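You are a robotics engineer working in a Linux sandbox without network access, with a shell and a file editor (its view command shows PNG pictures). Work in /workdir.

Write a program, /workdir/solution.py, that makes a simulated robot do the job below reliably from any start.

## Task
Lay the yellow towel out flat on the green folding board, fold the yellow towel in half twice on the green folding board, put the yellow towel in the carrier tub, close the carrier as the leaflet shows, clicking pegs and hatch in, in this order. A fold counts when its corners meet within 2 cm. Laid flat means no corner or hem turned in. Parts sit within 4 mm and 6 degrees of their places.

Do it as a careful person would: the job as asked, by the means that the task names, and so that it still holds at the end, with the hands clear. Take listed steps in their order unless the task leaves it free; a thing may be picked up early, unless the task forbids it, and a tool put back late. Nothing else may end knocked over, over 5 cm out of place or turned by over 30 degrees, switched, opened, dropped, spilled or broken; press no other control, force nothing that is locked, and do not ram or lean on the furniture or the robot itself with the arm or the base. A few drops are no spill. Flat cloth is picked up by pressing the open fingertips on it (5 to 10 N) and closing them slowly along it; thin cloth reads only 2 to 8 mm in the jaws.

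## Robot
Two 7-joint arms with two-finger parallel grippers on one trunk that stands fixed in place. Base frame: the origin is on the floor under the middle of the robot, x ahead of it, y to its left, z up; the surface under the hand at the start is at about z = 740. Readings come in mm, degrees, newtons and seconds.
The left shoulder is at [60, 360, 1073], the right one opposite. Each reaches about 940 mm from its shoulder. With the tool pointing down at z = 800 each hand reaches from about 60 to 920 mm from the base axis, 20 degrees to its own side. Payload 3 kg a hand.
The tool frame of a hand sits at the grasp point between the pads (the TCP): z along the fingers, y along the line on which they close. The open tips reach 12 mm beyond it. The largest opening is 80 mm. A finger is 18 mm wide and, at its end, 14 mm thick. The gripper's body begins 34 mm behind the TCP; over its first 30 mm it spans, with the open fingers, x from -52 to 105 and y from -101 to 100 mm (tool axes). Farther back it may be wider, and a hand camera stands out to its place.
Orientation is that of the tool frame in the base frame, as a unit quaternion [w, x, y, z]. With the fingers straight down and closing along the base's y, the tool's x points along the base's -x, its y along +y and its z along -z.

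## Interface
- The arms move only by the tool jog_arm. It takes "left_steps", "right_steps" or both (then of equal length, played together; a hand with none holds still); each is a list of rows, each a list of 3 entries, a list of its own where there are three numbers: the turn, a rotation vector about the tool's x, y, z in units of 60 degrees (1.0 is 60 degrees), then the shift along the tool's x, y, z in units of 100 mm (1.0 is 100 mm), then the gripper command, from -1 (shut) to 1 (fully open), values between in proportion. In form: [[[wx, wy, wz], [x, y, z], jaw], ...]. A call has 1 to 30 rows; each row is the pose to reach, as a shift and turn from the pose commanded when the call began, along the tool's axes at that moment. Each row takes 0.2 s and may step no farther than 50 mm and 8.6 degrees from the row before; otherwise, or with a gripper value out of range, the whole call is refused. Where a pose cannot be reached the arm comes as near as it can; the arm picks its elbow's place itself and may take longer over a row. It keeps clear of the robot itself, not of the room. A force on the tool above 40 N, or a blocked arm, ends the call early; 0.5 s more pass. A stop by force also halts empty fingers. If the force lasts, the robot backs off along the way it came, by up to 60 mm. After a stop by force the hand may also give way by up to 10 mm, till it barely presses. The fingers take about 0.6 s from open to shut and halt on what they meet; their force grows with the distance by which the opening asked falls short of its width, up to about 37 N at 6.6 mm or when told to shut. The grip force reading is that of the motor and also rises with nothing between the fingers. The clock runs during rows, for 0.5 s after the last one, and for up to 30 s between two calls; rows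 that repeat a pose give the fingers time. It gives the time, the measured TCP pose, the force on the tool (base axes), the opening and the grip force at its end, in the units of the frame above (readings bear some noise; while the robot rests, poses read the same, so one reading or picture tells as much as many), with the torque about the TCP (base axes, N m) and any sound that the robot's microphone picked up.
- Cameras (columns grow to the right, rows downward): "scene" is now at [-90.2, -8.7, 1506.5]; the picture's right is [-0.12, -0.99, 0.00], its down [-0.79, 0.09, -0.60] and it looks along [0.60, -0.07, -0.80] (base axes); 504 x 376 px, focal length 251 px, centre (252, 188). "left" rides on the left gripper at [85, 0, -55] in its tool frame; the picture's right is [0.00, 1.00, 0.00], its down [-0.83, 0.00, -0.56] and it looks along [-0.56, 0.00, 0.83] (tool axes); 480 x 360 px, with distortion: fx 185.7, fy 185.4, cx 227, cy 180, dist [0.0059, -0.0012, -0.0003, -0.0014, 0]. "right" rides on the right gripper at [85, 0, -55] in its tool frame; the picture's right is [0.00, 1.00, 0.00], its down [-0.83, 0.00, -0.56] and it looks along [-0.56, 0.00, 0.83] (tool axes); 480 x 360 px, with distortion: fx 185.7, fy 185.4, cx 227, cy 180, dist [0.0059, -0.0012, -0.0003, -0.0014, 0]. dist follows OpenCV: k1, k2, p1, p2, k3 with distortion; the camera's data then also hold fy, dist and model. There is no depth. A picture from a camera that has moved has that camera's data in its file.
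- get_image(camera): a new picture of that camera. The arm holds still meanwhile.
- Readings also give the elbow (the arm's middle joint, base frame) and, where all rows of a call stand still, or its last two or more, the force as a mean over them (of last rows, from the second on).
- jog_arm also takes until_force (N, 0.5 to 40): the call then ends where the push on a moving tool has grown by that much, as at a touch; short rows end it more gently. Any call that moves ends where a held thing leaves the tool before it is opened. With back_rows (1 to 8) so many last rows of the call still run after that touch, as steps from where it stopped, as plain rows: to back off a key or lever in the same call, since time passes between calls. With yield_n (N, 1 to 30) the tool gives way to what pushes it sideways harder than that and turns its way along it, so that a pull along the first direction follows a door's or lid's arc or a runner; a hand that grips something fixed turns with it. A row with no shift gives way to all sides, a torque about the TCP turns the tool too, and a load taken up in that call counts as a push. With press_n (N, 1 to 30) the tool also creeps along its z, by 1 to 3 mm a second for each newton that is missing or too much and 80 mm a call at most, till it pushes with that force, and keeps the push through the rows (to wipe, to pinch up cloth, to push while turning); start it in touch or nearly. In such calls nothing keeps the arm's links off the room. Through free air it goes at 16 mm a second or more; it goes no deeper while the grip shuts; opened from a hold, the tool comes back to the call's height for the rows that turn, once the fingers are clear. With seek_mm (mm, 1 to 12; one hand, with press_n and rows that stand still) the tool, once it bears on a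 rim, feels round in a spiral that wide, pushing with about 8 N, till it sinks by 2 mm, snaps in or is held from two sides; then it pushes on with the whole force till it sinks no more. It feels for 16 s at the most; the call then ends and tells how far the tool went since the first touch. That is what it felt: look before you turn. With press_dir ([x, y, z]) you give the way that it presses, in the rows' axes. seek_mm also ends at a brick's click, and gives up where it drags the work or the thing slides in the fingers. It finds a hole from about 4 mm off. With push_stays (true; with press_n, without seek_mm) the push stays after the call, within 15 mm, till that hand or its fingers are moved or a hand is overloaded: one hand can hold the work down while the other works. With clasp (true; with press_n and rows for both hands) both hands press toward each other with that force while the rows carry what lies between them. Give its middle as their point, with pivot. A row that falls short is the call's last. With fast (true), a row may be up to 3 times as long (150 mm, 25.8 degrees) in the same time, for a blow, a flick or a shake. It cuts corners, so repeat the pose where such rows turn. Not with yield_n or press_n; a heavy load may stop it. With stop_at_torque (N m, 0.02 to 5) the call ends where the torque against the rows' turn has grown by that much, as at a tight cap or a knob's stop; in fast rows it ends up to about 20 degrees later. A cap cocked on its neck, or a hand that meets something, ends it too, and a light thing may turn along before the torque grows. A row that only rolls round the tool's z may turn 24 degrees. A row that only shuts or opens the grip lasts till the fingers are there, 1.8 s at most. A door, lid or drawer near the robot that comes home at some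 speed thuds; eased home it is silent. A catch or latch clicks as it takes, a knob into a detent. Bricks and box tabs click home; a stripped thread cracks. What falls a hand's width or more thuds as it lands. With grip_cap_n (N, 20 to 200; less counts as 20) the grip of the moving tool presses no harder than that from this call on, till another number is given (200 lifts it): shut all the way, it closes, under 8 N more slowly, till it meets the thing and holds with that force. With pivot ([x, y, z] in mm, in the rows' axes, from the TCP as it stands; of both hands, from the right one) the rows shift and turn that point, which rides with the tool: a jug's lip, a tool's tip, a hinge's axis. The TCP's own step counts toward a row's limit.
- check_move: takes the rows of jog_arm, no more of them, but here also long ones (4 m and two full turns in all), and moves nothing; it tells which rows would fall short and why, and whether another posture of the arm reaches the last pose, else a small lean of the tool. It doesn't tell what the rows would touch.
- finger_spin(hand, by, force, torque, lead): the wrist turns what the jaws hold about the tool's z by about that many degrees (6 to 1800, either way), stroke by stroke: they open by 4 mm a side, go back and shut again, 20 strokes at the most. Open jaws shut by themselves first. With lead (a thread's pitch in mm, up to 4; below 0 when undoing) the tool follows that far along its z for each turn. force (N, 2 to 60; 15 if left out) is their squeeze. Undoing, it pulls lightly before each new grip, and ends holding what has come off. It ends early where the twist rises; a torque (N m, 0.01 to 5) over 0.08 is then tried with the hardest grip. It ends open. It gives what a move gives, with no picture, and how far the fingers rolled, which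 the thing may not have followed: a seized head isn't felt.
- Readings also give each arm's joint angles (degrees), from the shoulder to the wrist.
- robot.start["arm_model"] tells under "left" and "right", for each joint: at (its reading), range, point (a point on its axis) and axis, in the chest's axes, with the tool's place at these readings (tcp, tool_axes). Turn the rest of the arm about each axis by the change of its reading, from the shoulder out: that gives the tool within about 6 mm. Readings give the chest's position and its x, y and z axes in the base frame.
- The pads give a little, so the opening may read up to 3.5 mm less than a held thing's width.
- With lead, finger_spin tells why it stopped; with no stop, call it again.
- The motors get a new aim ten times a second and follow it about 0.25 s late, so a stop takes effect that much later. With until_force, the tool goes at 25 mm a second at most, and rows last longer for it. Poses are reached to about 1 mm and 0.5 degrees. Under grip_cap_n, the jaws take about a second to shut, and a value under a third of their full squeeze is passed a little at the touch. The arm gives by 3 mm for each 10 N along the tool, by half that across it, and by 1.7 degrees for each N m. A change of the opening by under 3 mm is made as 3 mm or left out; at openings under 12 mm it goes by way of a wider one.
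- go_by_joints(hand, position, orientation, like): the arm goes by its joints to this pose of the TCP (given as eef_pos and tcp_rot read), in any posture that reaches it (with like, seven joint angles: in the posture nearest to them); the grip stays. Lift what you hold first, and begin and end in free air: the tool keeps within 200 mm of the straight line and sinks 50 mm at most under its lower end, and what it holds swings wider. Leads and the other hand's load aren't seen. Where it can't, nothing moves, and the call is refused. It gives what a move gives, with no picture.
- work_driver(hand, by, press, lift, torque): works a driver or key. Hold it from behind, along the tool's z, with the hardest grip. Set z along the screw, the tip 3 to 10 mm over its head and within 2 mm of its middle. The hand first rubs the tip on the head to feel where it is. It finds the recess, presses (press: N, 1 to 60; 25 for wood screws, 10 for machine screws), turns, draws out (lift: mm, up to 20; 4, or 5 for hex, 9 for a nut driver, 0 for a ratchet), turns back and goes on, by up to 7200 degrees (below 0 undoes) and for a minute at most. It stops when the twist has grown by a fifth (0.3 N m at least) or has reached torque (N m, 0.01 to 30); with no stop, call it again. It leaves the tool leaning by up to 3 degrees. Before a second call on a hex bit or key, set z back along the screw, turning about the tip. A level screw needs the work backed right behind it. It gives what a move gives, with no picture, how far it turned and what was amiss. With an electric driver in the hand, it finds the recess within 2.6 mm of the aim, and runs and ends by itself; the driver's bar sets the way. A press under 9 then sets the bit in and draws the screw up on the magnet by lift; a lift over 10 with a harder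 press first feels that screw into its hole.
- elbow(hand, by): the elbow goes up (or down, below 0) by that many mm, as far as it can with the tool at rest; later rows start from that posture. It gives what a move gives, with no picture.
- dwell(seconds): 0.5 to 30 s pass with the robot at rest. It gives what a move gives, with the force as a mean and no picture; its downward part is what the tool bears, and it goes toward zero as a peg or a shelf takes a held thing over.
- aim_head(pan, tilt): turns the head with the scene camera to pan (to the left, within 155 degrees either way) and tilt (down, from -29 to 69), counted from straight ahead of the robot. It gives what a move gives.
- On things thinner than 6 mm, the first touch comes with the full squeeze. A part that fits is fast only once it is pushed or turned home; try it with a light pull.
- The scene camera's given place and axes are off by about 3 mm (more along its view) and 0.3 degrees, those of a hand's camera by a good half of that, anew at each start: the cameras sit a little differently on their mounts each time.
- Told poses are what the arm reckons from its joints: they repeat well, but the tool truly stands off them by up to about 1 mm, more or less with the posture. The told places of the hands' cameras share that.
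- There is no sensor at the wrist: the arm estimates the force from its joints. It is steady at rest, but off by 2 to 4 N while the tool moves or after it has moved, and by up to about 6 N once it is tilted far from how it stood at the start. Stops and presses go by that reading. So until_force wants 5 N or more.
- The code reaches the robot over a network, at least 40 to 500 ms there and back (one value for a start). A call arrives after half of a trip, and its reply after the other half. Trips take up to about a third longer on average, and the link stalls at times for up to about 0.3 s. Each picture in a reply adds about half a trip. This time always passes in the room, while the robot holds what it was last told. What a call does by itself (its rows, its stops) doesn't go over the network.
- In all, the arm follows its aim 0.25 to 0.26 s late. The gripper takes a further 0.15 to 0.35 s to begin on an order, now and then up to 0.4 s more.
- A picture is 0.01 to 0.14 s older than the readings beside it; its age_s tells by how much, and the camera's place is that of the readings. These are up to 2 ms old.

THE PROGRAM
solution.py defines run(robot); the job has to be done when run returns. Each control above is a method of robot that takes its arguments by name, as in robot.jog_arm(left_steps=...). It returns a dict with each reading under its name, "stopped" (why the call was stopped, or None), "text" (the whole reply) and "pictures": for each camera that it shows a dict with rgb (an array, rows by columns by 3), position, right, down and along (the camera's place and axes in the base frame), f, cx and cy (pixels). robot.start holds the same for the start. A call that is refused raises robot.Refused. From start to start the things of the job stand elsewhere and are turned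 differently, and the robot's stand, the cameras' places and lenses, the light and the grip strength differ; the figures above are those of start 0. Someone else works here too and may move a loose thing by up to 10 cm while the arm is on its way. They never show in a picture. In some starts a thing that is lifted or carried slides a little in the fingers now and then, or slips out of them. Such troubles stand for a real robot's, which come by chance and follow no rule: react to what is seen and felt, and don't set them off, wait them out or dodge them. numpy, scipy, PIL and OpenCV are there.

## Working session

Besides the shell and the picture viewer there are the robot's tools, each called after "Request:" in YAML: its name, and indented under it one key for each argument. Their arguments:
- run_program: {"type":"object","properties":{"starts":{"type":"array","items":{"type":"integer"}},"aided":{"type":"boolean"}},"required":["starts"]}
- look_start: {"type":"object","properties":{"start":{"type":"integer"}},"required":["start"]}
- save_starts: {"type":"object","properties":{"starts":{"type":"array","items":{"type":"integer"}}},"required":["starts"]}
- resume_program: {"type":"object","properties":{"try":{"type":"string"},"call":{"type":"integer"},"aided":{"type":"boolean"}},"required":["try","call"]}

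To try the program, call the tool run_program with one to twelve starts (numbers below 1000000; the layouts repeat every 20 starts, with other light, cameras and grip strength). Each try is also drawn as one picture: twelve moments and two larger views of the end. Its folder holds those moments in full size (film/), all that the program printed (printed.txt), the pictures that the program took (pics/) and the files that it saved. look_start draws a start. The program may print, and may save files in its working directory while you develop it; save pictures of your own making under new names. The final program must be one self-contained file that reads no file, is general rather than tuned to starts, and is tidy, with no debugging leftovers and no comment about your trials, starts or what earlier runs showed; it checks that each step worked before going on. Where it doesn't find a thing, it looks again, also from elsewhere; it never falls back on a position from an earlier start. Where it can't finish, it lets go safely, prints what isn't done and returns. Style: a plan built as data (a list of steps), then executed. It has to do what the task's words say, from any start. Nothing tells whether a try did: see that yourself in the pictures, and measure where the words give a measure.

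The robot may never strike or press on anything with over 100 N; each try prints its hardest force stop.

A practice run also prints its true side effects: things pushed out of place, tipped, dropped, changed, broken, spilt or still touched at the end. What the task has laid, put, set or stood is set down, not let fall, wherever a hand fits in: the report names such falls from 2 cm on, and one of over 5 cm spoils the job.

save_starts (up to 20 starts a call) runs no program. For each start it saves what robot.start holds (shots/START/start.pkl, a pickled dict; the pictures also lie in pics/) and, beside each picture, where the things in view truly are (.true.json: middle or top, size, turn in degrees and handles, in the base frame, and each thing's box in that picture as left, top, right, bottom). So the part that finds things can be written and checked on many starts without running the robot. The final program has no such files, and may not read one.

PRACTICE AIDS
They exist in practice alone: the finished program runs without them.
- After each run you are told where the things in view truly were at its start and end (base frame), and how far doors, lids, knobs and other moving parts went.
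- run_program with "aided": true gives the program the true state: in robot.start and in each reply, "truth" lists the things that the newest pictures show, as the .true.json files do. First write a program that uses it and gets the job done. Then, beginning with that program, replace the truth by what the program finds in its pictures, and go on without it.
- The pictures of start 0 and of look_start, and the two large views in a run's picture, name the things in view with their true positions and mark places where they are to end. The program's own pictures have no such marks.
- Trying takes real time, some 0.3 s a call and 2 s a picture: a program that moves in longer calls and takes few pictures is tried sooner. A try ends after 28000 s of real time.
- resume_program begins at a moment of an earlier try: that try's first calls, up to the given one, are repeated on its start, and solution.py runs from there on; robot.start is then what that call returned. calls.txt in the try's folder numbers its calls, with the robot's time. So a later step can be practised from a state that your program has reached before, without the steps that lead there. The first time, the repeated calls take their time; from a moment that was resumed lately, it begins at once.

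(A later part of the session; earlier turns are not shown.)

```bash
cd /workdir/dev; cat p0_head.py p4_robot.py
```

```text
"""Fold the towel twice, lay it in the tub and close the carrier as the leaflet shows.

Lengths are in mm, angles in degrees, forces in newtons; poses are 4 x 4 frames.
"""
import collections
import itertools

import cv2
import numpy as np
from scipy.optimize import least_squares, minimize
from scipy.spatial.transform import Rotation

X, Y, Z = np.eye(3)
LEFT, RIGHT = HANDS = ('left', 'right')
SIDE = {LEFT: 1, RIGHT: -1}
OTHER = {LEFT: RIGHT, RIGHT: LEFT}

# The robot.
TIP = 12.0
OPEN = 80.0
CAMERA_AT = np.array([85.0, 0.0, -55.0])
CAMERA_LEAN = 34.2
PAD_MIDDLE = (0.4, 5.0, 1.9)
ELBOW_RANGE = (32.0, 166.0)
JOINT_ROOM = 22.0
OTHER_SHOULDER_ROOM = 275.0
NEAR_SINGULAR = 0.04
POSTURES = ((0, 15, 0, 120, 0, 50, -45), (45, 25, -55, 120, 25, 50, -45), (-45, 25, 55, 120, -25, 50, -45),
            (-45, 10, 55, 155, 140, -10, -130), (25, 10, -45, 158, -125, -10, 90), (-25, 75, 60, 55, -65, 75, -90),
            (-60, 8, 50, 160, -140, 0, -60), (60, 8, -50, 160, 140, 0, -100), (-94, -14, 85, 159, -142, -25, -50),
            (-85, 19, 99, 160, 134, -27, 50), (-102, 68, 88, 154, -85, 68, -132))
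NO_LOAD = np.empty((0, 4))
CRUISE = 900.0

# The large things: each frame lies in the middle of the underside, with x along the table's depth once in place.
LARGE = ('board', 'tub', 'cover')
BLOCKS = ('peg-block', 'bottle-block')
TABLE = 740.0
BOARD_TOP = TABLE + 16
PLATE = 73.0
SEAT = 53.0
COVER_LEVELS = (TABLE, BOARD_TOP, TABLE + SEAT)
SHEET = (420.0, 300.0)
SHEET_LEAN = 28.0

# The small parts are turned bodies, as (z, radius); each frame lies in the middle of what the jaws take.
PROFILES = {
    'peg': ((-26.5, 2.5), (-24.5, 4), (-8.5, 4), (-8.5, 10), (8.5, 10)),
    'hatch': ((-19.5, 23), (-12.7, 23), (-12.7, 28), (-9.7, 28), (-9.7, 10), (8, 10)),
    'bottle': ((-60, 3), (-43, 3), (-43, 13), (-32, 13), (-32, 17), (32, 17)),
}
RADII = {'peg': 10.0, 'hatch': 10.0, 'bottle': 17.0}

# Boxes that hold each thing, by two corners.
SHAPES = {
    'board': [((-150, -205, 0), (150, 205, 16))],
    'tub': [((-128, -98, 0), (128, 98, 62)), ((-159, -16, 38), (159, 16, 53))],
    'cover': [((-128, -98, 0), (128, 98, PLATE)), ((-132, -102, 0), (132, 102, 13)),
              ((-159, -16, 0), (159, 16, 8.5)), ((-7, -35, PLATE), (7, 35, 110))],
    'leaflet': [((0, -210, -45), (300, 210, 1)), ((140, -210, -90), (300, 210, 0))],
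    'peg-block': [((-50, -28, 0), (50, 28, 22))],
    'bottle-block': [((-70, -32, 0), (70, 32, 22)), ((-52, -18, 0), (52, 18, 34))],
    'peg': [((-10, -10, -8.5), (10, 10, 8.5)), ((-4, -4, -26.5), (4, 4, 0))],
    'hatch': [((-26, -26, -19.5), (26, 26, -8)), ((-10, -10, -8), (10, 10, 8))],
    'bottle': [((-17, -17, -43), (17, 17, 32)), ((-4, -4, -60), (4, 4, 0))],
}

# Colours as log(red / green), log(blue / green) under white light.
COLOURS = {'red': (1.0, -0.7), 'blue': (-0.62, 0.33), 'lime': (-0.66, -0.72), 'green': (-0.39, -0.13),
           'wood': (0.2, -0.42), 'yellow': (0.28, -1.2), 'pale': (-0.115, 0.07)}


class Trouble(Exception):
    """A try at a step did not work."""


# ---------------------------------------------------------------- moving

class Hands:
    """The two arms, moved in absolute poses and kept clear of the known things."""

    def __init__(self, robot):
        self.robot = robot
        self.reading = robot.start
        chest = frame(self.reading['chest position'], np.array(self.reading['chest axes'], float).T)
        self.arms = {hand: Arm(self.reading['arm_model'][hand], chest) for hand in HANDS}
        self.grip = dict.fromkeys(HANDS, OPEN)
        self.load = dict.fromkeys(HANDS, NO_LOAD)
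        self.things = {}
        self.heard = ''
        self.chance = np.random.default_rng(0)

    def pose(self, hand):
        w, x, y, z = self.reading[hand + '_tcp_rot']
        return frame(self.reading[hand + '_eef_pos'], Rotation.from_quat([x, y, z, w]).as_matrix())

    def angles(self, hand):
        return np.array(self.reading[hand + '_joint angles'], float)

    def opening(self, hand):
        return self.reading[hand + '_opening']

    def force(self, hand):
        return np.array(self.reading[hand + '_contact_force'], float)

    def forget(self, sound):
        self.heard = self.heard.replace(sound, '')

    def free(self):
        return [hand for hand in HANDS if not len(self.load[hand])]

    def obstacles(self, without=(), widen=0.0):
        """The table, then the things; those may be widened to the sides."""
        boxes = [box(frame([0, 0, TABLE]), (230, -1500, -100), (1500, 1500, 0))]
        for name, pose in self.things.items():
            if name not in without:
                more = widen * (np.abs(pose[2, :3]) < 0.7)
                boxes += [box(pose, low - more, high + more) for low, high in SHAPES[kind_of(name)]]
        return boxes

    def room(self, hand, angles, opening, without=(), load=None, margin=0.0):
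        """Least distance of arm, hand and load from the obstacles, for each posture."""
        poses, links = self.arms[hand].links(angles)
        balls = np.vstack([hand_balls(opening, margin), self.load[hand] if load is None else load])
        return clearance(np.concatenate([posed(balls, poses), links], 1), self.obstacles(without))

    def rate(self, hand, courses, opening, without=()):
        """How awkward and how tight each course of poses is for the empty hand, and the posture to begin it in."""
        courses = np.asarray(courses)
        first, costs = self.arms[hand].postures(courses[:, 0])
        usable = np.flatnonzero(np.isfinite(costs))
        angles, room = first[usable], np.inf
        for poses in courses[usable % len(courses)].transpose(1, 0, 2, 3):
            angles, strain = self.arms[hand].refine(poses, angles)
            costs[usable] = np.maximum(costs[usable], strain)
            room = np.minimum(room, self.room(hand, angles, opening, without, NO_LOAD, 16))
        costs[usable] += np.where(room < -14.5, np.inf, np.clip(-room, 0, None) ** 2 / 100)
        return easiest(first, costs)[::-1]

    def choose(self, hands, courses, opening, prices=0.0):
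        """The best of some courses: the hand, the course's number and the posture to begin it in."""
        rated = {hand: self.rate(hand, courses, opening) for hand in hands}
        cost, hand, number = min((cost, hand, number) for hand in hands
                                 for number, cost in enumerate(rated[hand][0] + prices))
        if cost > 1.5: log('CHOOSE', hand, number, cost)
        if not np.isfinite(cost):
            raise Trouble(f'there is no room to work at {courses[0][0][:3, 3].round()}')
        return hand, number, rated[hand][1][number]

    def follow(self, paths, **options):
        """Play rows of (pose, opening) for one or both hands; tells why it stopped, if it did."""
        count = len(next(iter(paths.values())))
        origins = {hand: self.pose(hand) for hand in paths}
        for first in range(0, count, 30):
            steps = {}
            for hand, path in paths.items():
                rows = path[first:first + 30]
                local = np.linalg.inv(origins[hand]) @ np.array([pose for pose, _ in rows])
                turns = np.degrees(Rotation.from_matrix(local[:, :3, :3]).as_rotvec()) / 60
                steps[hand + '_steps'] = [[spin.tolist(), (pose[:3, 3] / 100).tolist(), 2 * float(opening) / OPEN - 1]
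                                          for spin, pose, (_, opening) in zip(turns, local, rows)]
                origins[hand], self.grip[hand] = rows[-1]
            self.reading = self.robot.jog_arm(**steps, **options)
            self.heard += str(self.reading.get('heard') or '')
            if self.reading['stopped']:
                return self.reading['stopped']
        return None

    def through(self, ways, step=40.0, opening=None, hold=0, **options):
        """Go along straight lines through lists of poses, the hands keeping pace."""
        here = {hand: self.pose(hand) for hand in ways}
        paths = {hand: [] for hand in ways}
        for goals in zip(*ways.values()):
            legs = list(zip(ways, goals))
            count = int(max(max(np.linalg.norm(goal[:3, 3] - here[hand][:3, 3]) / step,
                                angle_between(here[hand], goal) / 8) for hand, goal in legs)) + 1
            for hand, goal in legs:
                grip = self.grip[hand] if opening is None else opening
                paths[hand] += [(blend(here[hand], goal, (row + 1) / count), grip) for row in range(count)]
                here[hand] = goal
        return self.follow({hand: path + path[-1:] * hold for hand, path in paths.items()}, **options)

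    def move(self, hand, *poses, within=6.0, **options):
        """Go through the poses; being stopped on the way or falling short is trouble."""
        stopped = self.through({hand: poses}, **options)
        if stopped or np.linalg.norm((self.pose(hand) - poses[-1])[:3, 3]) > within:
            raise Trouble(f"the {hand} hand was {stopped or 'at the end of its reach'}")

    def jaws(self, hands, *openings, **options):
        return self.follow({hand: [(self.pose(hand), opening) for opening in openings] for hand in hands}, **options)

    def swing(self, hand, pose, angles, halvings=3):
        """Go by the joints to a pose in a given posture; in two halves where the way bends much or is refused."""
        postures = np.linspace(self.angles(hand), angles, 9)
        path = self.arms[hand].forward(postures)[0]
        bow = path[:, :3, 3] - np.linspace(path[0], path[-1], 9)[:, :3, 3]
        if not halvings or np.linalg.norm(bow, axis=1).max() < 190 and path[:, 2, 3].min() > path[::8, 2, 3].min() - 40:
            x, y, z, w = Rotation.from_matrix(pose[:3, :3]).as_quat()
            try:
                self.reading = self.robot.go_by_joints(hand=hand, position=pose[:3, 3].tolist(),
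                                                       orientation=[w, x, y, z], like=angles.tolist())
                if self.reading['stopped']:
                    raise Trouble(f"the {hand} hand was {self.reading['stopped']}")
                return
            except self.robot.Refused:
                if not halvings:
                    raise
        self.swing(hand, path[4], postures[4], halvings - 1)
        self.swing(hand, pose, angles, halvings - 1)

    def rises(self, hand, pose, posture):
        """The free ways up from a pose, each with its price and last posture; a cramped arm may tilt and reach out."""
        arm, found = self.arms[hand], []
        out = unit(at_height(pose[:3, 3] - arm.points[0], 0))
        least = min(self.room(hand, posture[None], self.grip[hand])[0], 5) - 2
        for tilt, bend in ((0, np.inf), (0.2, np.inf), (0.2, 51), (0.2, 34)):
            way, angles, worst = [pose], posture[None], 0.0
            for lift in np.arange(0, max(1100 - pose[2, 3], 1), 17.0):
                if lift:
                    way = way + [frame(pose[:3, 3] + lift * Z + max(lift - bend, 0) * out,
                                       turn(np.cross(out, Z), tilt * lift) @ pose[:3, :3])]
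                    angles, (strain,) = arm.refine(way[-1][None], angles, 6)
                    worst = max(worst, min(strain, 20))
                    if worst > 6 and lift > 35 or self.room(hand, angles, self.grip[hand])[0] < least:
                        break
                if lift > np.nan_to_num(bend, posinf=0) or not tilt:
                    price = lift + 4 * max(CRUISE - way[-1][2, 3], 0) + 20 * worst + 300 * tilt + 1000 / bend
                    found.append((price, way[:-1:2] + way[-1:], angles[0]))
            if lift > 120:
                break
        return found

    def clear(self, hand, first, vias, last, gain, count):
        """Those postures by way of which a swing keeps clear, gaining so much room for each mm away from its ends."""
        angles = np.concatenate([np.linspace(first, vias, count, axis=1), np.linspace(vias, last, count, axis=1)], 1)
        room = self.room(hand, angles.reshape(-1, 7), self.grip[hand]).reshape(-1, 2 * count)
        places = self.arms[hand].forward(angles.reshape(-1, 7))[0][:, :3, 3].reshape(-1, 2 * count, 3)
        need = np.minimum(*(room[:, [end]] + gain * np.linalg.norm(places - places[:, [end]], axis=2) for end in (0, -1)))
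        return vias[(room >= np.clip(need - 4, 4, 30)).all(1)]

    def route(self, hand, goal, angles, scatter, gain):
        """A clear and short swing to above a goal: the way up, a posture in between, the way down and its first posture.

        The posture on the way is picked from some that scatter by so many degrees about the direct swing.
        """
        arm = self.arms[hand]
        pairs = sorted(itertools.product(self.rises(hand, self.pose(hand), self.angles(hand))[::2],
                                         self.rises(hand, goal, angles)), key=lambda pair: pair[0][0] + pair[1][0])
        for (_, up, first), (_, down, last) in pairs[:5] if scatter else pairs:
            vias = (first + last)[None] / 2
            if scatter:
                vias = first + self.chance.uniform(0.2, 1, (400, 1)) * (last - first) + self.chance.normal(0, scatter, (400, 7))
                places = arm.forward(vias)[0][:, :3, 3]
                detours = sum(np.linalg.norm(places - way[-1][:3, 3], axis=1) for way in (up, down))
                usable = (places[:, 0] > 300) & (np.abs(places[:, 2] - 1100) < 190) & (arm.strain(vias)[0] < 2.5)
                vias = vias[[number for number in detours.argsort() if usable[number]]]
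            for count in (12, 80):
                vias = self.clear(hand, first, vias, last, gain, count)[:25] if len(vias) else vias
            if len(vias):
                return up, vias[0], down[::-1], last
        return None

    def climb(self, hand, way, **options):
        """Go up or down a way; slowly where it bends, as a quick arm cuts corners."""
        if way[1:]:
            self.move(hand, *way[1:], step=50 if span(way[0][:3, 3], way[-1][:3, 3]) < 1 else 12, **options)

    def cross(self, hand, goal, angles, scatter, gain):
        """Go up, across by the joints, and down to a pose; tells whether there was a way."""
        route = self.route(hand, goal, angles, scatter, gain)
        if not route:
            return False
        up, via, down, last = route
        if gain < 0.2: log('   gain', gain * 100)
        self.climb(hand, up, within=40)
        try:
            if scatter:
                log('   via', via.round())
                self.swing(hand, self.arms[hand].forward(via[None])[0][0], via)
            self.swing(hand, down[0], last)
        except self.robot.Refused:
            log('   refused', down[0][:3, 3], last.round())
            return False
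        self.climb(hand, down)
        return True

    def lift_off(self):
        """Raise the hands that are down among the things."""
        for hand in HANDS:
            if self.pose(hand)[2, 3] < CRUISE:
                self.through({hand: [shifted(self.pose(hand), 30 * Z)]}, step=10)

    def rest_pose(self, hand):
        return frame([160, 960 * SIDE[hand], 1080], tool(80 * SIDE[hand]))

    def park(self, hand):
        if np.linalg.norm(self.pose(hand)[:3, 3] - self.rest_pose(hand)[:3, 3]) > 20:
            self.travel(hand, self.rest_pose(hand), alone=False)

    def reach(self, hand, goal, angles, gains=(0.25, 0.1, 0)):
        """Cross to a pose by the roomiest way that is found; tells whether there was one."""
        return any(self.cross(hand, goal, angles, scatter, gain) for gain in gains for scatter in (0, 15, 25, 35))

    def travel(self, hand, goal, angles=None, opening=None, alone=True):
        """Go through free air to a pose, if need be by way of a place above the table."""
        if alone:
            self.park(OTHER[hand])
        if opening is not None and abs(opening - self.grip[hand]) > 1:
            self.jaws([hand], opening)
        if angles is None:
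            angles = self.arms[hand].solve([goal])[0][0]
        high = frame([560, 360 * SIDE[hand], 1120], tool(0))
        if not (self.reach(hand, goal, angles, (0.25, 0.1))
                or self.reach(hand, high, self.arms[hand].solve([high])[0][0]) and self.reach(hand, goal, angles)):
            raise Trouble(f'the {hand} hand finds no way to {goal[:3, 3].round()}')

    def viewpoint(self, target, distance, hands=HANDS, slant=0.0, without=(), yaws=range(-180, 180, 30)):
        """The hand, pose and posture that best show the target from that far, near that slant."""
        choices = lattice(yaws, (0, 17, CAMERA_LEAN, 50))
        poses, eyes = [], []
        for facing, lean in choices:
            rotation = tool(facing, lean - CAMERA_LEAN)
            eyes.append(target - distance * tool(facing, lean)[:, 2])
            poses.append(frame(eyes[-1] - rotation @ CAMERA_AT, rotation))
        sight = target + np.linspace(0.25, 1, 12)[None, :, None] * (np.array(eyes) - target)[:, None]
        hidden = clearance(np.dstack([sight, np.full(sight.shape[:2], 15.0)]), self.obstacles(without)[1:]) < 0
        price = np.abs(choices[:, 0]) / 150 + np.abs(choices[:, 1] - slant) / 30 + 5 * hidden
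        best = []
        for hand in hands:
            angles, strain = self.arms[hand].solve(poses)
            cost = price + strain + np.where(self.room(hand, angles, OPEN) < 20, np.inf, 0)
            cost += span(self.pose(hand)[:3, 3], target) / 1500
            best.append((cost.min(), hand, poses[cost.argmin()], angles[cost.argmin()]))
        cost, hand, pose, angles = min(best, key=lambda choice: choice[0])
        if not np.isfinite(cost):
            raise Trouble(f'no hand can look at {np.round(target)}')
        return hand, pose, angles
```

```bash
cd /workdir/dev; cat p6_towel.py
```

```text
# ---------------------------------------------------------------- the towel

LONG, WIDE, LAYER = 356.0, 258.0, 3.7
STRIPE, STRIPE_PITCH = 16.0, 60.0
WHITE_HEM, YELLOW_HEM = -5.0, 7.0
OVERHANGS, UPPER_LEFT = (15.0, 7.0), 13.0
BITE, WIDE_BITE, ALL_LAYERS = 64.0, 76.0, 10.5
GRASP = 54.0

End = collections.namedtuple('End', 'corner ahead inside')


def tip(points, direction):
    """The corner of a patch that juts out farthest in a direction."""
    depths = points @ direction
    return points[depths > depths.max() - 4].mean(0) + 2.5 * direction


class Outline:
    """The towel from above. Sides: near, right, far, left; corner i begins side i, counter-clockwise."""

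    def __init__(self, picture, name, base, z, spin=0):
        """name and base are the name and the frame of the dark thing on which the towel lies, turned by spin."""
        steps = np.arange(-320.0, 320.0)
        local = lattice(steps, steps, [z - base[2, 3]]).reshape(len(steps), len(steps), 3)
        grid = carry(base, local)
        ground = picture.colour('green' if name == 'board' else 'blue')
        ground, yellow, red, warmth = (picture.sample(layer, grid) for layer in
                                       (ground, picture.colour('yellow'), picture.rgb[..., 0], picture.chroma @ [1, -1]))
        ground = (ground > 0.6) & (np.abs(local[..., :2]) < np.add(SHAPES[name][0][1][:2], 20)).all(-1)
        ground, core = (cv2.morphologyEx(mask.astype(np.uint8), cv2.MORPH_OPEN, np.ones((4, 4)))
                        for mask in (ground, yellow > 0.62))
        if min(core.sum(), ground.sum()) < 4000:
            raise Trouble(f'the towel is not to be seen on the {name}')
        ground = cv2.erode(cv2.fillConvexPoly(ground, cv2.convexHull(cv2.findNonZero(ground)), 1), np.ones((5, 5)))
        red = np.nan_to_num(red)
        red *= cv2.blur(core.astype(np.float32), (91, 91)) / (cv2.blur(red * core, (91, 91)) + 1e-3)
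        beside = (cv2.dilate(core, np.ones((53, 1))) > 0) & (warmth > 0.09) & (np.abs(yellow - 0.36) > 0.09)
        cloth = (core > 0) | (red > 0.68) & (beside | (ground > 0))
        cloth = cv2.morphologyEx(cloth.astype(np.uint8), cv2.MORPH_OPEN, np.ones((3, 7)))
        _, labels = cv2.connectedComponents(cv2.morphologyEx(cloth, cv2.MORPH_CLOSE, np.ones((9, 7))))
        mask = (labels == np.bincount(labels[core > 0]).argmax()).astype(np.uint8)
        rim = tuple(max(cv2.findContours(mask, cv2.RETR_EXTERNAL, cv2.CHAIN_APPROX_NONE)[0], key=len)[:, 0, ::-1].T)
        self.eye = picture.position
        self.points, self.yellow, self.rim = grid[mask > 0], core[mask > 0] > 0, grid[rim]
        self.hidden = (cv2.dilate(np.isnan(yellow).astype(np.uint8), np.ones((7, 7)))[rim] > 0).mean()
        shade = cv2.morphologyEx(cv2.blur(red, (5, 5)), cv2.MORPH_BLACKHAT, np.ones((1, 31)))
        shade = np.clip(shade - 0.08, 1e-6, None) * cv2.erode(mask, np.ones((15, 15)))
        self.ridge = np.tensordot(shade, grid, 2) / max(shade.sum(), 1e-9)
        yaw = heading(base[:, 0]) + spin
        yaw += wrap(cv2.minAreaRect(self.rim[:, :2].astype(np.float32))[2] - yaw, 90)
        self.normals = np.array([toward(yaw + 180 + 90 * side) for side in range(4)])
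        self.ahead, self.left = self.normals[2:]
        self.diagonals = unit(self.normals + np.roll(self.normals, 1, 0))
        self.corners = np.array([tip(self.points, diagonal) for diagonal in self.diagonals])
        self.blunt = (self.points @ self.diagonals.T > (self.corners * self.diagonals).sum(1) - 20).sum(0) / 400
        self.centre = at_height((self.rim @ self.normals.T).max(0) @ self.normals / 2, z)

    def lengths(self):
        return np.linalg.norm(np.roll(self.corners, -1, 0) - self.corners, axis=1)

    def folds(self):
        """How often the towel is folded, by its size; 0 also where it is in disorder."""
        fits = [np.abs(self.lengths() - np.tile([LONG / folds, WIDE / 2], 2)).max() < 45 for folds in (1, 2)]
        return fits.index(True) + 1 if any(fits) else 0

    def along(self, side, share):
        return self.corners[side] * (1 - share) + self.corners[(side + 1) % 4] * share

    def raised(self, points, z):
        """Where points truly are if they lie at that height."""
        return self.eye + (points - self.eye) * (z - self.eye[2]) / (self.centre[2] - self.eye[2])

    def flap(self):
        """For a corner that is turned in: where it lies and where it belongs. None if there is none."""
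        corner = self.blunt.argmax()
        neighbour, way = self.corners[3 - corner], self.normals[0 if corner < 2 else 2]
        offsets = self.rim - neighbour
        side = offsets[(np.abs(offsets @ way - 55) < 35) & (np.abs(offsets @ self.left) < 25)]
        slope = np.polyfit(side @ way, side @ self.left, 1)[0] if len(side) > 30 else 0
        proper = neighbour + WIDE * unit(way + slope * self.left)
        distances = np.linalg.norm(self.raised(self.rim, BOARD_TOP + 11) - proper, axis=1)
        if self.blunt[corner] < 1.7 or distances.min() < 22:
            return None
        inward = unit(self.rim[distances < distances.min() + 6].mean(0) - proper)
        return proper + (2 * distances.min() - 14) * inward, proper

    def misplacement(self, side):
        """How the two corners of a side would have to move to make a true rectangle with the opposite side."""
        ends, across = self.corners[[side, side - 3]], self.corners[[side - 1, side - 2]]
        return across + (WIDE, LONG)[side % 2] * np.cross(unit(across[1] - across[0]), Z) - ends

    def end(self, end, hem, z):
        """The top layer at the left (0) or right (1) near corner, by its stripes; hem is where its first one begins.

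        Gives its corner, and how far that lies ahead of and inside the layer under it.
        """
        out = self.normals[3 - 2 * end]
        depths, inside = self.points @ self.ahead, (self.corners[end] - self.points) @ out

        def matches(edge, chosen, depth):
            behind = depths[chosen] - edge
            return ((behind - hem) % STRIPE_PITCH < STRIPE) != self.yellow[chosen], (behind > 1) & (behind < depth)

        strip, near = (inside > 20) & (inside < 38), inside < 38
        edge = max(depths[strip].min() + np.arange(-6, 40, 0.5),
                   key=lambda edge: np.logical_and(*matches(edge, strip, 90)).sum())
        agree, band = matches(edge, near, 33)
        columns = np.histogram(inside[near][agree & band], np.arange(-12, 39, 2))[0]
        top = 38 - 2 * np.interp(columns / 64, (0.7 if hem == YELLOW_HEM else 0.5, 0.85), (0, 1)).sum()
        outer = 38 - band.sum() / 32
        corner = self.corners[end] + (edge - self.corners[end] @ self.ahead) * self.ahead - top * out
        corner, shown = self.raised(corner, z), edge - np.percentile(depths[near & self.yellow], 0.5) + 4
        widths = np.histogram(depths[near] - edge, np.arange(0, 62, 2))[0] / 2
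        notches = np.convolve(widths, [0.5, 0.5, 0, -0.5, -0.5], 'valid')
        if end and shown <= 0 and notches.max() > 4 and notches.argmax() > 1:
            return End(corner, -2.0 * notches.argmax() - 4, notches.max() + 3)
        hidden = 0.0 if depths[strip].max() - edge < WIDE / 2 + 10 else -26.0
        return End(corner, shown if shown > 0 else hidden, (self.corners[end] - corner) @ out - outer)

    def crease_ends(self):
        """After two folds, the far left corners: the upper half is yellow there, the lower one white."""
        depths, outs = self.points @ self.ahead, self.points @ self.left
        far = np.percentile(depths[(outs > outs.max() - 70) & self.yellow], 99.5)
        upper = min(outs[self.yellow & (np.abs(far - back - depths) < 1.5)].max() for back in range(6, 30, 3))
        sliver = outs > upper + 4
        lower = outs[depths > far - 25].max()
        corners = ((far + 3, upper, 34), (np.percentile(depths[sliver], 99.5) if lower > upper + 8 else far - 3, lower, 13))
        return [self.raised(at_height(depth * self.ahead + out * self.left, self.centre[2]), BOARD_TOP + height)
                for depth, out, height in corners]


def arc(start, end, height, count):
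    return [start + (end - start) * (1 - np.cos(angle)) / 2 + height * np.sin(angle) * Z
            for angle in np.linspace(0, np.pi, count + 1)[1:]]


def lay(start, way, drop, count):
    """Points along which hanging cloth is drawn out as it is lowered."""
    return [start + way * (share + np.sin(share * np.pi / 2)) / 2 - drop * share * Z
            for share in np.linspace(0, 1, count + 1)[1:]]


class Towel:
    """Smoothing, folding and stowing the towel."""

    def __init__(self, hands, eyes):
        self.hands, self.eyes, self.things = hands, eyes, hands.things
        self.place = self.shape = self.ends = self.aim = None
        self.bite = BITE

    def look(self, layers, base='board'):
        """The outline from straight above, with nothing of it behind the fingers."""
        z = (BOARD_TOP if base == 'board' else TABLE + 4) + LAYER * layers
        for attempt in range(3):
            place, self.place = self.things[base][:3, 3] if self.place is None else self.place, None
            height = {1: 290, 2: 220, 4: 200}[layers] + 40 * attempt
            views = []
            for lean in (16, 23, 30):
                rotation = tool(0, lean - CAMERA_LEAN)
                eye = at_height(place, z + height) - 1.3 * height * np.tan(np.radians(lean - 14)) * X
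                views.append(frame(eye - rotation @ CAMERA_AT, rotation))
            hand, number, angles = self.hands.choose(HANDS, [[view] for view in views], OPEN, np.arange(3) / 3)
            self.hands.travel(hand, views[number], angles, OPEN)
            picture = self.eyes.take(hand)
            self.eyes.find(picture, base)
            shape = self.shape = Outline(picture, base, self.things[base], z)
            self.place = shape.centre
            log('SHAPE', shape.corners[:, :2].round().astype(int), 'len', shape.lengths().round().astype(int), 'blunt', shape.blunt, 'hid', shape.hidden * 100, 'area', len(shape.points) / 1000)
            self.eyes.robot.towel()
            if shape.hidden < 0.02:
                return shape
        raise Trouble('the towel cannot be seen whole')

    def postures(self, hands, points, closing, opening, **options):
        """Choose the hand and how it faces for work along some points, with the jaws closing that way (or any)."""
        yaws = range(-135, 181, 45) if closing is None else heading(closing) + np.array([-90, 90])
        choices = lattice(yaws, (0, -12, 12, -24, 24))
        turns = [tool(yaw, lean) for yaw, lean in choices]
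        courses = [[frame(point, rotation) for point in [points[0] + 45 * Z, *points]] for rotation in turns]
        hand, number, angles = self.hands.choose(hands, courses, opening, np.abs(choices[:, 1]) / 8)
        self.hands.travel(hand, courses[number][0], angles, opening, **options)
        return hand, turns[number]

    def press(self, poses, force):
        """Put the open fingertips on the cloth."""
        if self.hands.through({hand: [shifted(pose, 4 * Z)] for hand, pose in poses.items()}, step=14):
            raise Trouble('something is in the way above the towel')
        self.hands.follow({hand: [(self.hands.pose(hand), self.hands.grip[hand])] * 6 for hand in poses}, press_n=force)

    def gather(self, paths, force):
        """Shut the jaws along the cloth; a stop on the way only means that the cloth gave."""
        for _ in range(5):
            if not self.hands.follow(paths, press_n=force):
                return
            widest = max(self.hands.opening(hand) for hand in paths)
            for hand, path in paths.items():
                path = [row for row in path if row[1] < widest - 1] or path[-3:]
                paths[hand] = [(shifted(pose, (self.hands.pose(hand) - path[0][0])[2, 3] * Z), opening)
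                               for pose, opening in path]

    def pinch(self, poses, force):
        self.press(poses, force)
        openings = [*np.arange(self.hands.grip[next(iter(poses))] - 3.5, 0, -3.5), 0, 0, 0, 0]
        self.gather({hand: [(self.hands.pose(hand), opening) for opening in openings] for hand in poses}, force)

    def check_hold(self, hands, least):
        if any(self.hands.opening(hand) < least for hand in hands):
            raise Trouble('the towel is not in the jaws')

    def sweep(self, ways):
        """Carry cloth through points, one row for each."""
        stopped = self.hands.follow({hand: [(frame(point, rotation), 0) for point in points]
                                     for hand, (points, rotation) in ways.items()})
        if stopped:
            raise Trouble(f'with the towel, the hand was {stopped}')

    def let_go(self, hands, openings, away=0.0):
        self.hands.jaws(hands, *openings)
        self.hands.through({hand: [shifted(self.hands.pose(hand), away + rise * Z) for rise in (30, 70)]
                            for hand in hands}, step=15)

    def drag(self, ways, opening, layers):
        """Slide the top layer under the fingertips; each way is a start, a shift and how the jaws lie."""
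        poses, shifts = {}, {}
        for hands, (start, shift, closing) in ways.items():
            start = at_height(start, BOARD_TOP + layers * LAYER + TIP)
            hand, rotation = self.postures(hands, [start, start + shift], closing, opening, alone=len(ways) == 1)
            poses[hand], shifts[hand] = frame(start, rotation), shift
        self.press(poses, 6)
        self.hands.through({hand: [shifted(self.hands.pose(hand), shifts[hand])] for hand in poses}, step=5, press_n=6)
        self.hands.through({hand: [shifted(self.hands.pose(hand), 45 * Z)] for hand in poses}, step=15)

    def pull(self, shape, side, shift):
        """Drag a side by its middle; the first part of the way only takes up slack."""
        out = shape.normals[side]
        log('PULL', side, shift)
        self.drag({HANDS: (shape.along(side, 0.5) - 14 * out, shift + 5 * out, np.cross(Z, out))}, OPEN, 1)

    def turn_out(self, point, proper):
        """Pinch a corner that is turned in and lay it in its place."""
        out = unit(proper - point)
        start = at_height(point + 12.5 * out, BOARD_TOP + 2 * LAYER + TIP)
        way = proper - point - 33 * out
        log('FLAP', point, proper)
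        hand, rotation = self.postures(HANDS, [start, start + way + 10 * Z], out, 34)
        self.pinch({hand: frame(start, rotation)}, 6)
        start = self.hands.pose(hand)[:3, 3]
        if self.hands.opening(hand) > 1.2:
            rises = ((0, 25), (0.5, 55), (1, 10))
            self.hands.through({hand: [frame(start + share * way + rise * Z, rotation) for share, rise in rises]}, step=15)
        self.let_go([hand], [40] * 4, 10 * out)

    def iron(self, shape, corner):
        """Stroke a corner outward just above the cloth, and press out the kink that the pinch has left."""
        out = shape.diagonals[corner]
        start, end = (at_height(shape.corners[corner] - inset * out, BOARD_TOP + LAYER + TIP + 2) for inset in (50, 15))
< truncated lines 260-269 >
...idge - shape.centre) @ shape.normals[end])
        if short[side - 2] > 18:
            return self.pull(shape, end, min(shape.misplacement(end), key=np.linalg.norm))
        end = max((side - 1) % 4, (side + 1) % 4, key=lambda end: self.lag(shape, side, end))
        corner = end if end == (side + 1) % 4 else side
        log('CORNER', corner, end, short[side])
        self.drag({HANDS: (shape.corners[corner] - 36 * shape.diagonals[corner],
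                           short[side] * shape.normals[end], None)}, 8, 1)

    def lag(self, shape, side, end):
        """How far the corner between a side and an end lags behind the rest of that end."""
        corner = end if end == (side + 1) % 4 else side
        return np.percentile(shape.rim @ shape.normals[end], 96) - shape.corners[corner] @ shape.normals[end]

    def lay_flat(self):
        pinched = set()
        for _ in range(12):
            shape = self.look(1)
            if shape.folds():
                return
            if len(shape.points) < 0.55 * LONG * WIDE:
                raise Trouble('the towel lies in a heap')
            flap, short = shape.flap(), np.array([LONG, WIDE, LONG, WIDE]) - shape.lengths()
            local = carry(np.linalg.inv(self.things['board']), shape.corners)[:, :2]
            room = np.array(SHAPES['board'][0][1][:2])
            inward = np.clip(-room - local.min(0), 0, None) - np.clip(local.max(0) - room, 0, None)
            if flap:
                self.turn_out(*flap)
                pinched.add(shape.blunt.argmax())
            elif pinched:
                self.iron(shape, pinched.pop())
            elif short.max() > 9:
                self.smooth(shape, short)
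            elif np.abs(inward).max() > 10:
                shift = self.things['board'][:3, :2] @ inward
                self.pull(shape, (shape.normals @ shift).argmax(), shift)
            else:
                return
        raise Trouble('the towel does not come to lie flat')

    def end_poses(self, edge, inward, rotation, layers, wide, most):
        """The closing of a grasp over an edge: the inner finger pins the stack, the outer one shoves from the board."""
        thick, side = layers * LAYER + 0.2, np.sign(rotation[:, 1] @ inward)
        inner = at_height(edge + (wide - 9) * inward, BOARD_TOP + thick)
        rows = []
        for opening in [*np.arange(wide, 0, -3.5), 0, 0, 0]:
            gap = max(opening, 16 + 2 * layers)
            rolled = turn(np.cross(inward, Z), min(most, np.degrees(np.arcsin(thick / (gap + 14))))) @ rotation
            rows.append((frame(inner - rolled @ [0, side * gap / 2, TIP], rolled), opening))
        return rows

    def take_edge(self, hands, edge, inward, layers, wide, most, sequels):
        """Grasp all layers at an edge; sequels gives, for a way of facing, the courses that the hand may take next."""
        choices = []
        for lean, side in lattice((0, -8, 8), (-90, 90)):
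            rotation = tool(heading(inward) + side, lean)
            rows = self.end_poses(edge, inward, rotation, layers, wide, most)
            grasp = [shifted(rows[at][0], lift * Z) for at, lift in ((0, 50), (0, 4), (-1, 4))]
            choices += [([*grasp, *sequel], abs(lean) / 5, rows, rotation) for sequel in sequels(rotation)]
        courses, prices, _, _ = zip(*choices)
        hand, number, angles = self.hands.choose(hands, courses, 40, np.array(prices))
        course, _, rows, rotation = choices[number]
        self.hands.travel(hand, course[0], angles, wide)
        self.press({hand: rows[0][0]}, 7)
        sunk = (self.hands.pose(hand) - rows[0][0])[2, 3] * Z
        self.gather({hand: [(shifted(pose, sunk), opening) for pose, opening in rows[1:]]}, 7)
        self.check_hold([hand], 1.5 * layers)
        return hand, rotation, course[3:]

    def fold_once(self):
        """Lift the towel by its long middle line with both hands, and lay the two hanging halves down together."""
        shape = self.shape
        if shape.folds():
            return
        board, ahead, left = self.things['board'], shape.ahead, shape.left
        points = {LEFT: shape.along(3, 0.5) - 28 * left, RIGHT: shape.along(1, 0.5) + 28 * left}
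        points = {hand: at_height(point, BOARD_TOP + LAYER + TIP) for hand, point in points.items()}
        move = at_height(carry(board, [np.clip(550 - board[0, 3], 40, 100), 24, 0]) - shape.centre, 0)
        turns = {hand: self.postures([hand], [point, point + move + 6 * Z], ahead, 44, alone=False)[1]
                 for hand, point in points.items()}
        self.pinch({hand: frame(point, turns[hand]) for hand, point in points.items()}, 7)
        self.check_hold(HANDS, 3)
        ways = {}
        for hand, point in points.items():
            start = self.hands.pose(hand)[:3, 3]
            top = at_height(point + move - 138 * ahead + 1.5 * SIDE[hand] * left, BOARD_TOP + TIP + 142)
            touched = top + 35 * ahead - 29 * Z
            ways[hand] = ([*np.linspace(start, start + 142 * Z, 8)[1:], *np.linspace(start + 142 * Z, top, 7)[1:],
                           *np.linspace(top, touched, 5)[1:], *lay(touched, 110 * ahead, 103, 14)], turns[hand])
        self.sweep(ways)
        self.let_go(HANDS, (12, 24, 36, 36, 36))
        self.place = shape.centre + move - WIDE / 4 * ahead

    def even_up(self):
        """Slide the corners of the upper layer onto those of the lower one.

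        The upper layer will be the inner one of the next fold and come out too long; half of that is shared out now.
        """
        for attempt in range(7):
            shape = self.look(2)
            if not shape.folds():
                raise Trouble('the towel has not been folded')
            if shape.folds() == 2:
                return
            ends = self.ends = [shape.end(end, WHITE_HEM, BOARD_TOP + z) for end, z in enumerate((18, 9.5))]
            log('LAYERS', *[x for end in ends for x in (end.corner[:2], end.ahead, end.inside)])
            aheads = [-end.ahead if abs(end.ahead) > 9 + attempt else 0 if attempt or end.ahead > 0 else overhang
                      for end, overhang in zip(ends, OVERHANGS)]
            across = 0 if abs(ends[1].ahead) > 14 else UPPER_LEFT - ends[1].inside
            if abs(across) < 3 + attempt and not any(aheads):
                return
            self.drag({(hand,): (end.corner + 30 * shape.ahead - 26 * SIDE[hand] * shape.left,
                                 1.08 * (across * shape.left + ahead * shape.ahead), shape.ahead)
                       for hand, end, ahead in zip(HANDS, ends, aheads)}, 16, 2)
        raise Trouble('the corners of the first fold do not meet')

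    def right_edge(self):
        """Where the once-folded towel is taken for the second fold."""
        corner = self.ends[1].corner - self.ends[1].inside * self.shape.left
        return corner + GRASP * unit(at_height(self.shape.corners[2] - corner, 0))

    def in_the_way(self):
        """The things that the hand would meet when it takes the right end."""
        if self.shape.folds() == 2:
            return []
        rows = self.end_poses(self.right_edge(), self.shape.left, tool(heading(self.shape.ahead)), 2, 60, 13)
        balls = posed(hand_balls(40), [pose for pose, _ in rows])
        return [name for name, pose in self.things.items() if name != 'board'
                and clearance(balls, [box(pose, *corners) for corners in SHAPES[kind_of(name)]]).min() < 8]

    def fold_twice(self):
        """Take both layers at the right end, and lay that end on the left one."""
        if self.shape.folds() == 2:
            return
        hands, (left, right), edge = self.hands, self.ends, self.right_edge()
        inward = unit(at_height(left.corner - right.corner, 0))
        ahead = np.cross(inward, Z)
        self.aim = left.corner - left.ahead / 2 * ahead - 2 * inward
        goal = at_height(self.aim + (GRASP - 5) * ahead - 55 * inward, BOARD_TOP + 36)
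        log('AIM', left.corner[:2], left.ahead, self.aim[:2])
        hand, rotation, _ = self.take_edge([RIGHT], edge, inward, 2, 60, 13, lambda rotation: [[frame(goal, rotation)]])
        start = hands.pose(hand)[:3, 3] + 18 * Z + 14 * inward
        hands.move(hand, frame(start, rotation), step=5)
        self.check_hold([hand], 5)
        self.sweep({hand: (arc(start, goal, 108, 24), rotation)})
        self.let_go([hand], (20, 35, 45, 45, 45))
        self.place = self.aim + WIDE / 4 * ahead - LONG / 4 * inward

    def match_corners(self):
        """See that both corners of the upper half lie on those under them, and slide them there if they do not."""
        for attempt in range(6):
            shape = self.look(4)
            if shape.folds() != 2:
                raise Trouble('the towel has not been folded twice')
            upper, lower = shape.crease_ends()
            top = shape.end(0, YELLOW_HEM, BOARD_TOP + 22)
            short, miss = at_height(lower - upper, 0), at_height(self.aim - top.corner, 0)
            moved_whole = np.linalg.norm(miss) > 35 and np.linalg.norm(short) < 15
            log('TOP', *top, 'miss', miss, 'crease', upper, short)
            spare = np.clip(-miss @ shape.left, 0, 6)
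            miss += spare * shape.left
            if np.linalg.norm(short) > 18 + 1.5 * attempt and spare < 3 and attempt < 3:
                shift = short - np.clip(short @ shape.ahead, -3, 6) * shape.ahead - 9 * shape.left
                self.drag({HANDS: (upper - 23 * shape.ahead - 34 * shape.left, shift, shape.left)}, 8, 5)
            elif np.linalg.norm(miss) > 7 + attempt and not moved_whole:
                start = top.corner + 40 * shape.ahead - 36 * shape.left
                self.drag({HANDS: (start, miss + 2 * unit(miss), shape.ahead)}, 16, 4)
            else:
                return
        raise Trouble('the corners of the second fold do not meet')

    def stow(self):
        """Take all layers near their open corner, and draw the hanging towel out on the floor of the tub."""
        hands, tub = self.hands, self.eyes.look('tub')
        shape = self.look(4)
        inward, edge = shape.ahead, shape.along(0, 0.28)
        edge = edge + ((shape.rim - edge)[np.abs((shape.rim - edge) @ shape.left) < 12] @ inward).min() * inward
        edge = shape.raised(edge, BOARD_TOP + 12)
        held = at_height(edge + (self.bite - 18) * inward, TABLE + 37)
        hang = ((shape.corners - held) @ inward).max() + 8
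        lifted = held + 0.5 * hang * inward + (hang + 90) * Z

        def sequels(rotation):
            for spin in (-90, 90):
                quarter = turn(Z, heading(tub[:, 0]) + spin - heading(inward))
                middle = tub[:3, 3] + quarter @ shape.left * (shape.left @ (held - shape.centre) - 10)
                end = at_height(middle - 21 * quarter @ inward, held[2])
                top = at_height(middle + 69 * quarter @ inward, TABLE + TIP + 22 + hang)
                yield [frame(lifted, rotation), frame(top + 60 * Z, quarter @ rotation), frame(end + 50 * Z, quarter @ rotation)]

        hand, rotation, course = self.take_edge(HANDS, edge, inward, 4, self.bite, 20, sequels)
        if hands.opening(hand) < ALL_LAYERS and self.bite < WIDE_BITE:
            self.bite = WIDE_BITE
            raise Trouble('a layer is missing from the jaws')
        lifted, top, end = (shifted(pose, -lift * Z) for pose, lift in zip(course, (0, 60, 50)))
        log('STOW', hang, top[:3, 3], end[:3, 3], hand, hands.opening(hand)); self.snap(hand, 'shut')
        start = hands.pose(hand)[:3, 3]
        hands.move(hand, *(frame(start + (lifted[:3, 3] - start) * [along, along, up], rotation)
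                           for along, up in ((0.05, 0.13), (0.43, 0.4), (0.8, 0.65), (1, 1))), step=12, within=15)
        self.check_hold([hand], 5)
        hands.move(hand, shifted(top, 60 * Z), step=20, hold=3, within=15)
        change = self.eyes.shift_of('tub')
        log('SHIFT', change[:2, 3])
        top, end = change @ top, change @ end
        hands.move(hand, shifted(top, 60 * Z), top, step=12, within=15)
        first, last = top[:3, 3], end[:3, 3]
        touched = first + 0.25 * at_height(last - first, 0) - 0.2 * hang * Z
        points = [*np.linspace(first, touched, 6)[1:], *lay(touched, at_height(last - touched, 0), (touched - last)[2], 14)]
        self.sweep({hand: (points, end[:3, :3])})
        self.snap(hand, 'laid')
        self.open_pinning(hand, unit(at_height(last - first, 0)))
        self.snap(hand, 'free')
        self.place = self.things['tub'][:3, 3]

    def open_pinning(self, hand, out):
        """Open the jaws with the inner finger holding the stack down, so that the gathered edges fall outward."""
        hands = self.hands
        hands.jaws([hand], *[0] * 6, press_n=5)
        pose, shut = hands.pose(hand), hands.opening(hand)
        openings = [*np.linspace(shut + 4, 46, 8), 46, 46, 46]
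        hands.follow({hand: [(shifted(pose, out * (opening - shut) / 2), opening) for opening in openings]}, press_n=5)
        self.let_go([hand], [46])

    def snap(self, hand, tag):
        self.eyes.robot.get_image(camera=hand); log('SNAP', tag); self.eyes.robot.towel()

    def tuck_in(self):
        """See that nothing of the towel lies on the rim of the tub, and push in what does."""
        *half, rim = SHAPES['tub'][0][1]
        inside = np.array([half[0] - 8, half[1] - 8, rim])
        for _ in range(4):
            shape = self.look(4, 'tub')
            tub = self.things['tub']
            local = carry(np.linalg.inv(tub), shape.raised(shape.points[shape.yellow], TABLE + rim))
            over = (local - np.clip(local, -inside, inside)) * [1, 1, 0]
            depths = np.linalg.norm(over, axis=1)
            log('INTUB', np.abs(local[:, :2]).max(0))
            if (depths > 0).sum() < 60:
                return
            if (depths > 0).mean() > 0.5:
                break
            out, middle = tub[:3, :3] @ unit(over.mean(0)), carry(tub, local[depths > 0].mean(0)) + (TIP + 5) * Z
            start, end = middle + (depths.max() + 16) * out, middle - (depths.max() / 2 + 36) * out
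            hand, rotation = self.postures(HANDS, [start, end], np.cross(Z, out), 16)
            self.hands.through({hand: [frame(start, rotation), frame(end, rotation)]}, step=8, until_force=8)
            self.hands.through({hand: [shifted(self.hands.pose(hand), 45 * Z)]}, step=15)
        raise Trouble('the towel does not lie in the tub')

    def release(self):
        """Lower what cloth a hand still holds, and open it."""
        hands = self.hands
        shut = [hand for hand in hands.free() if hands.grip[hand] < 10]
        holding = [hand for hand in shut if hands.opening(hand) > 1.2]
        if holding:
            hands.through({hand: [shifted(hands.pose(hand), min(BOARD_TOP + 36 - hands.pose(hand)[2, 3], 0) * Z)]
                           for hand in holding}, step=6, until_force=8)
        if shut:
            self.let_go(shut, (15, 30, 40, 40))
```

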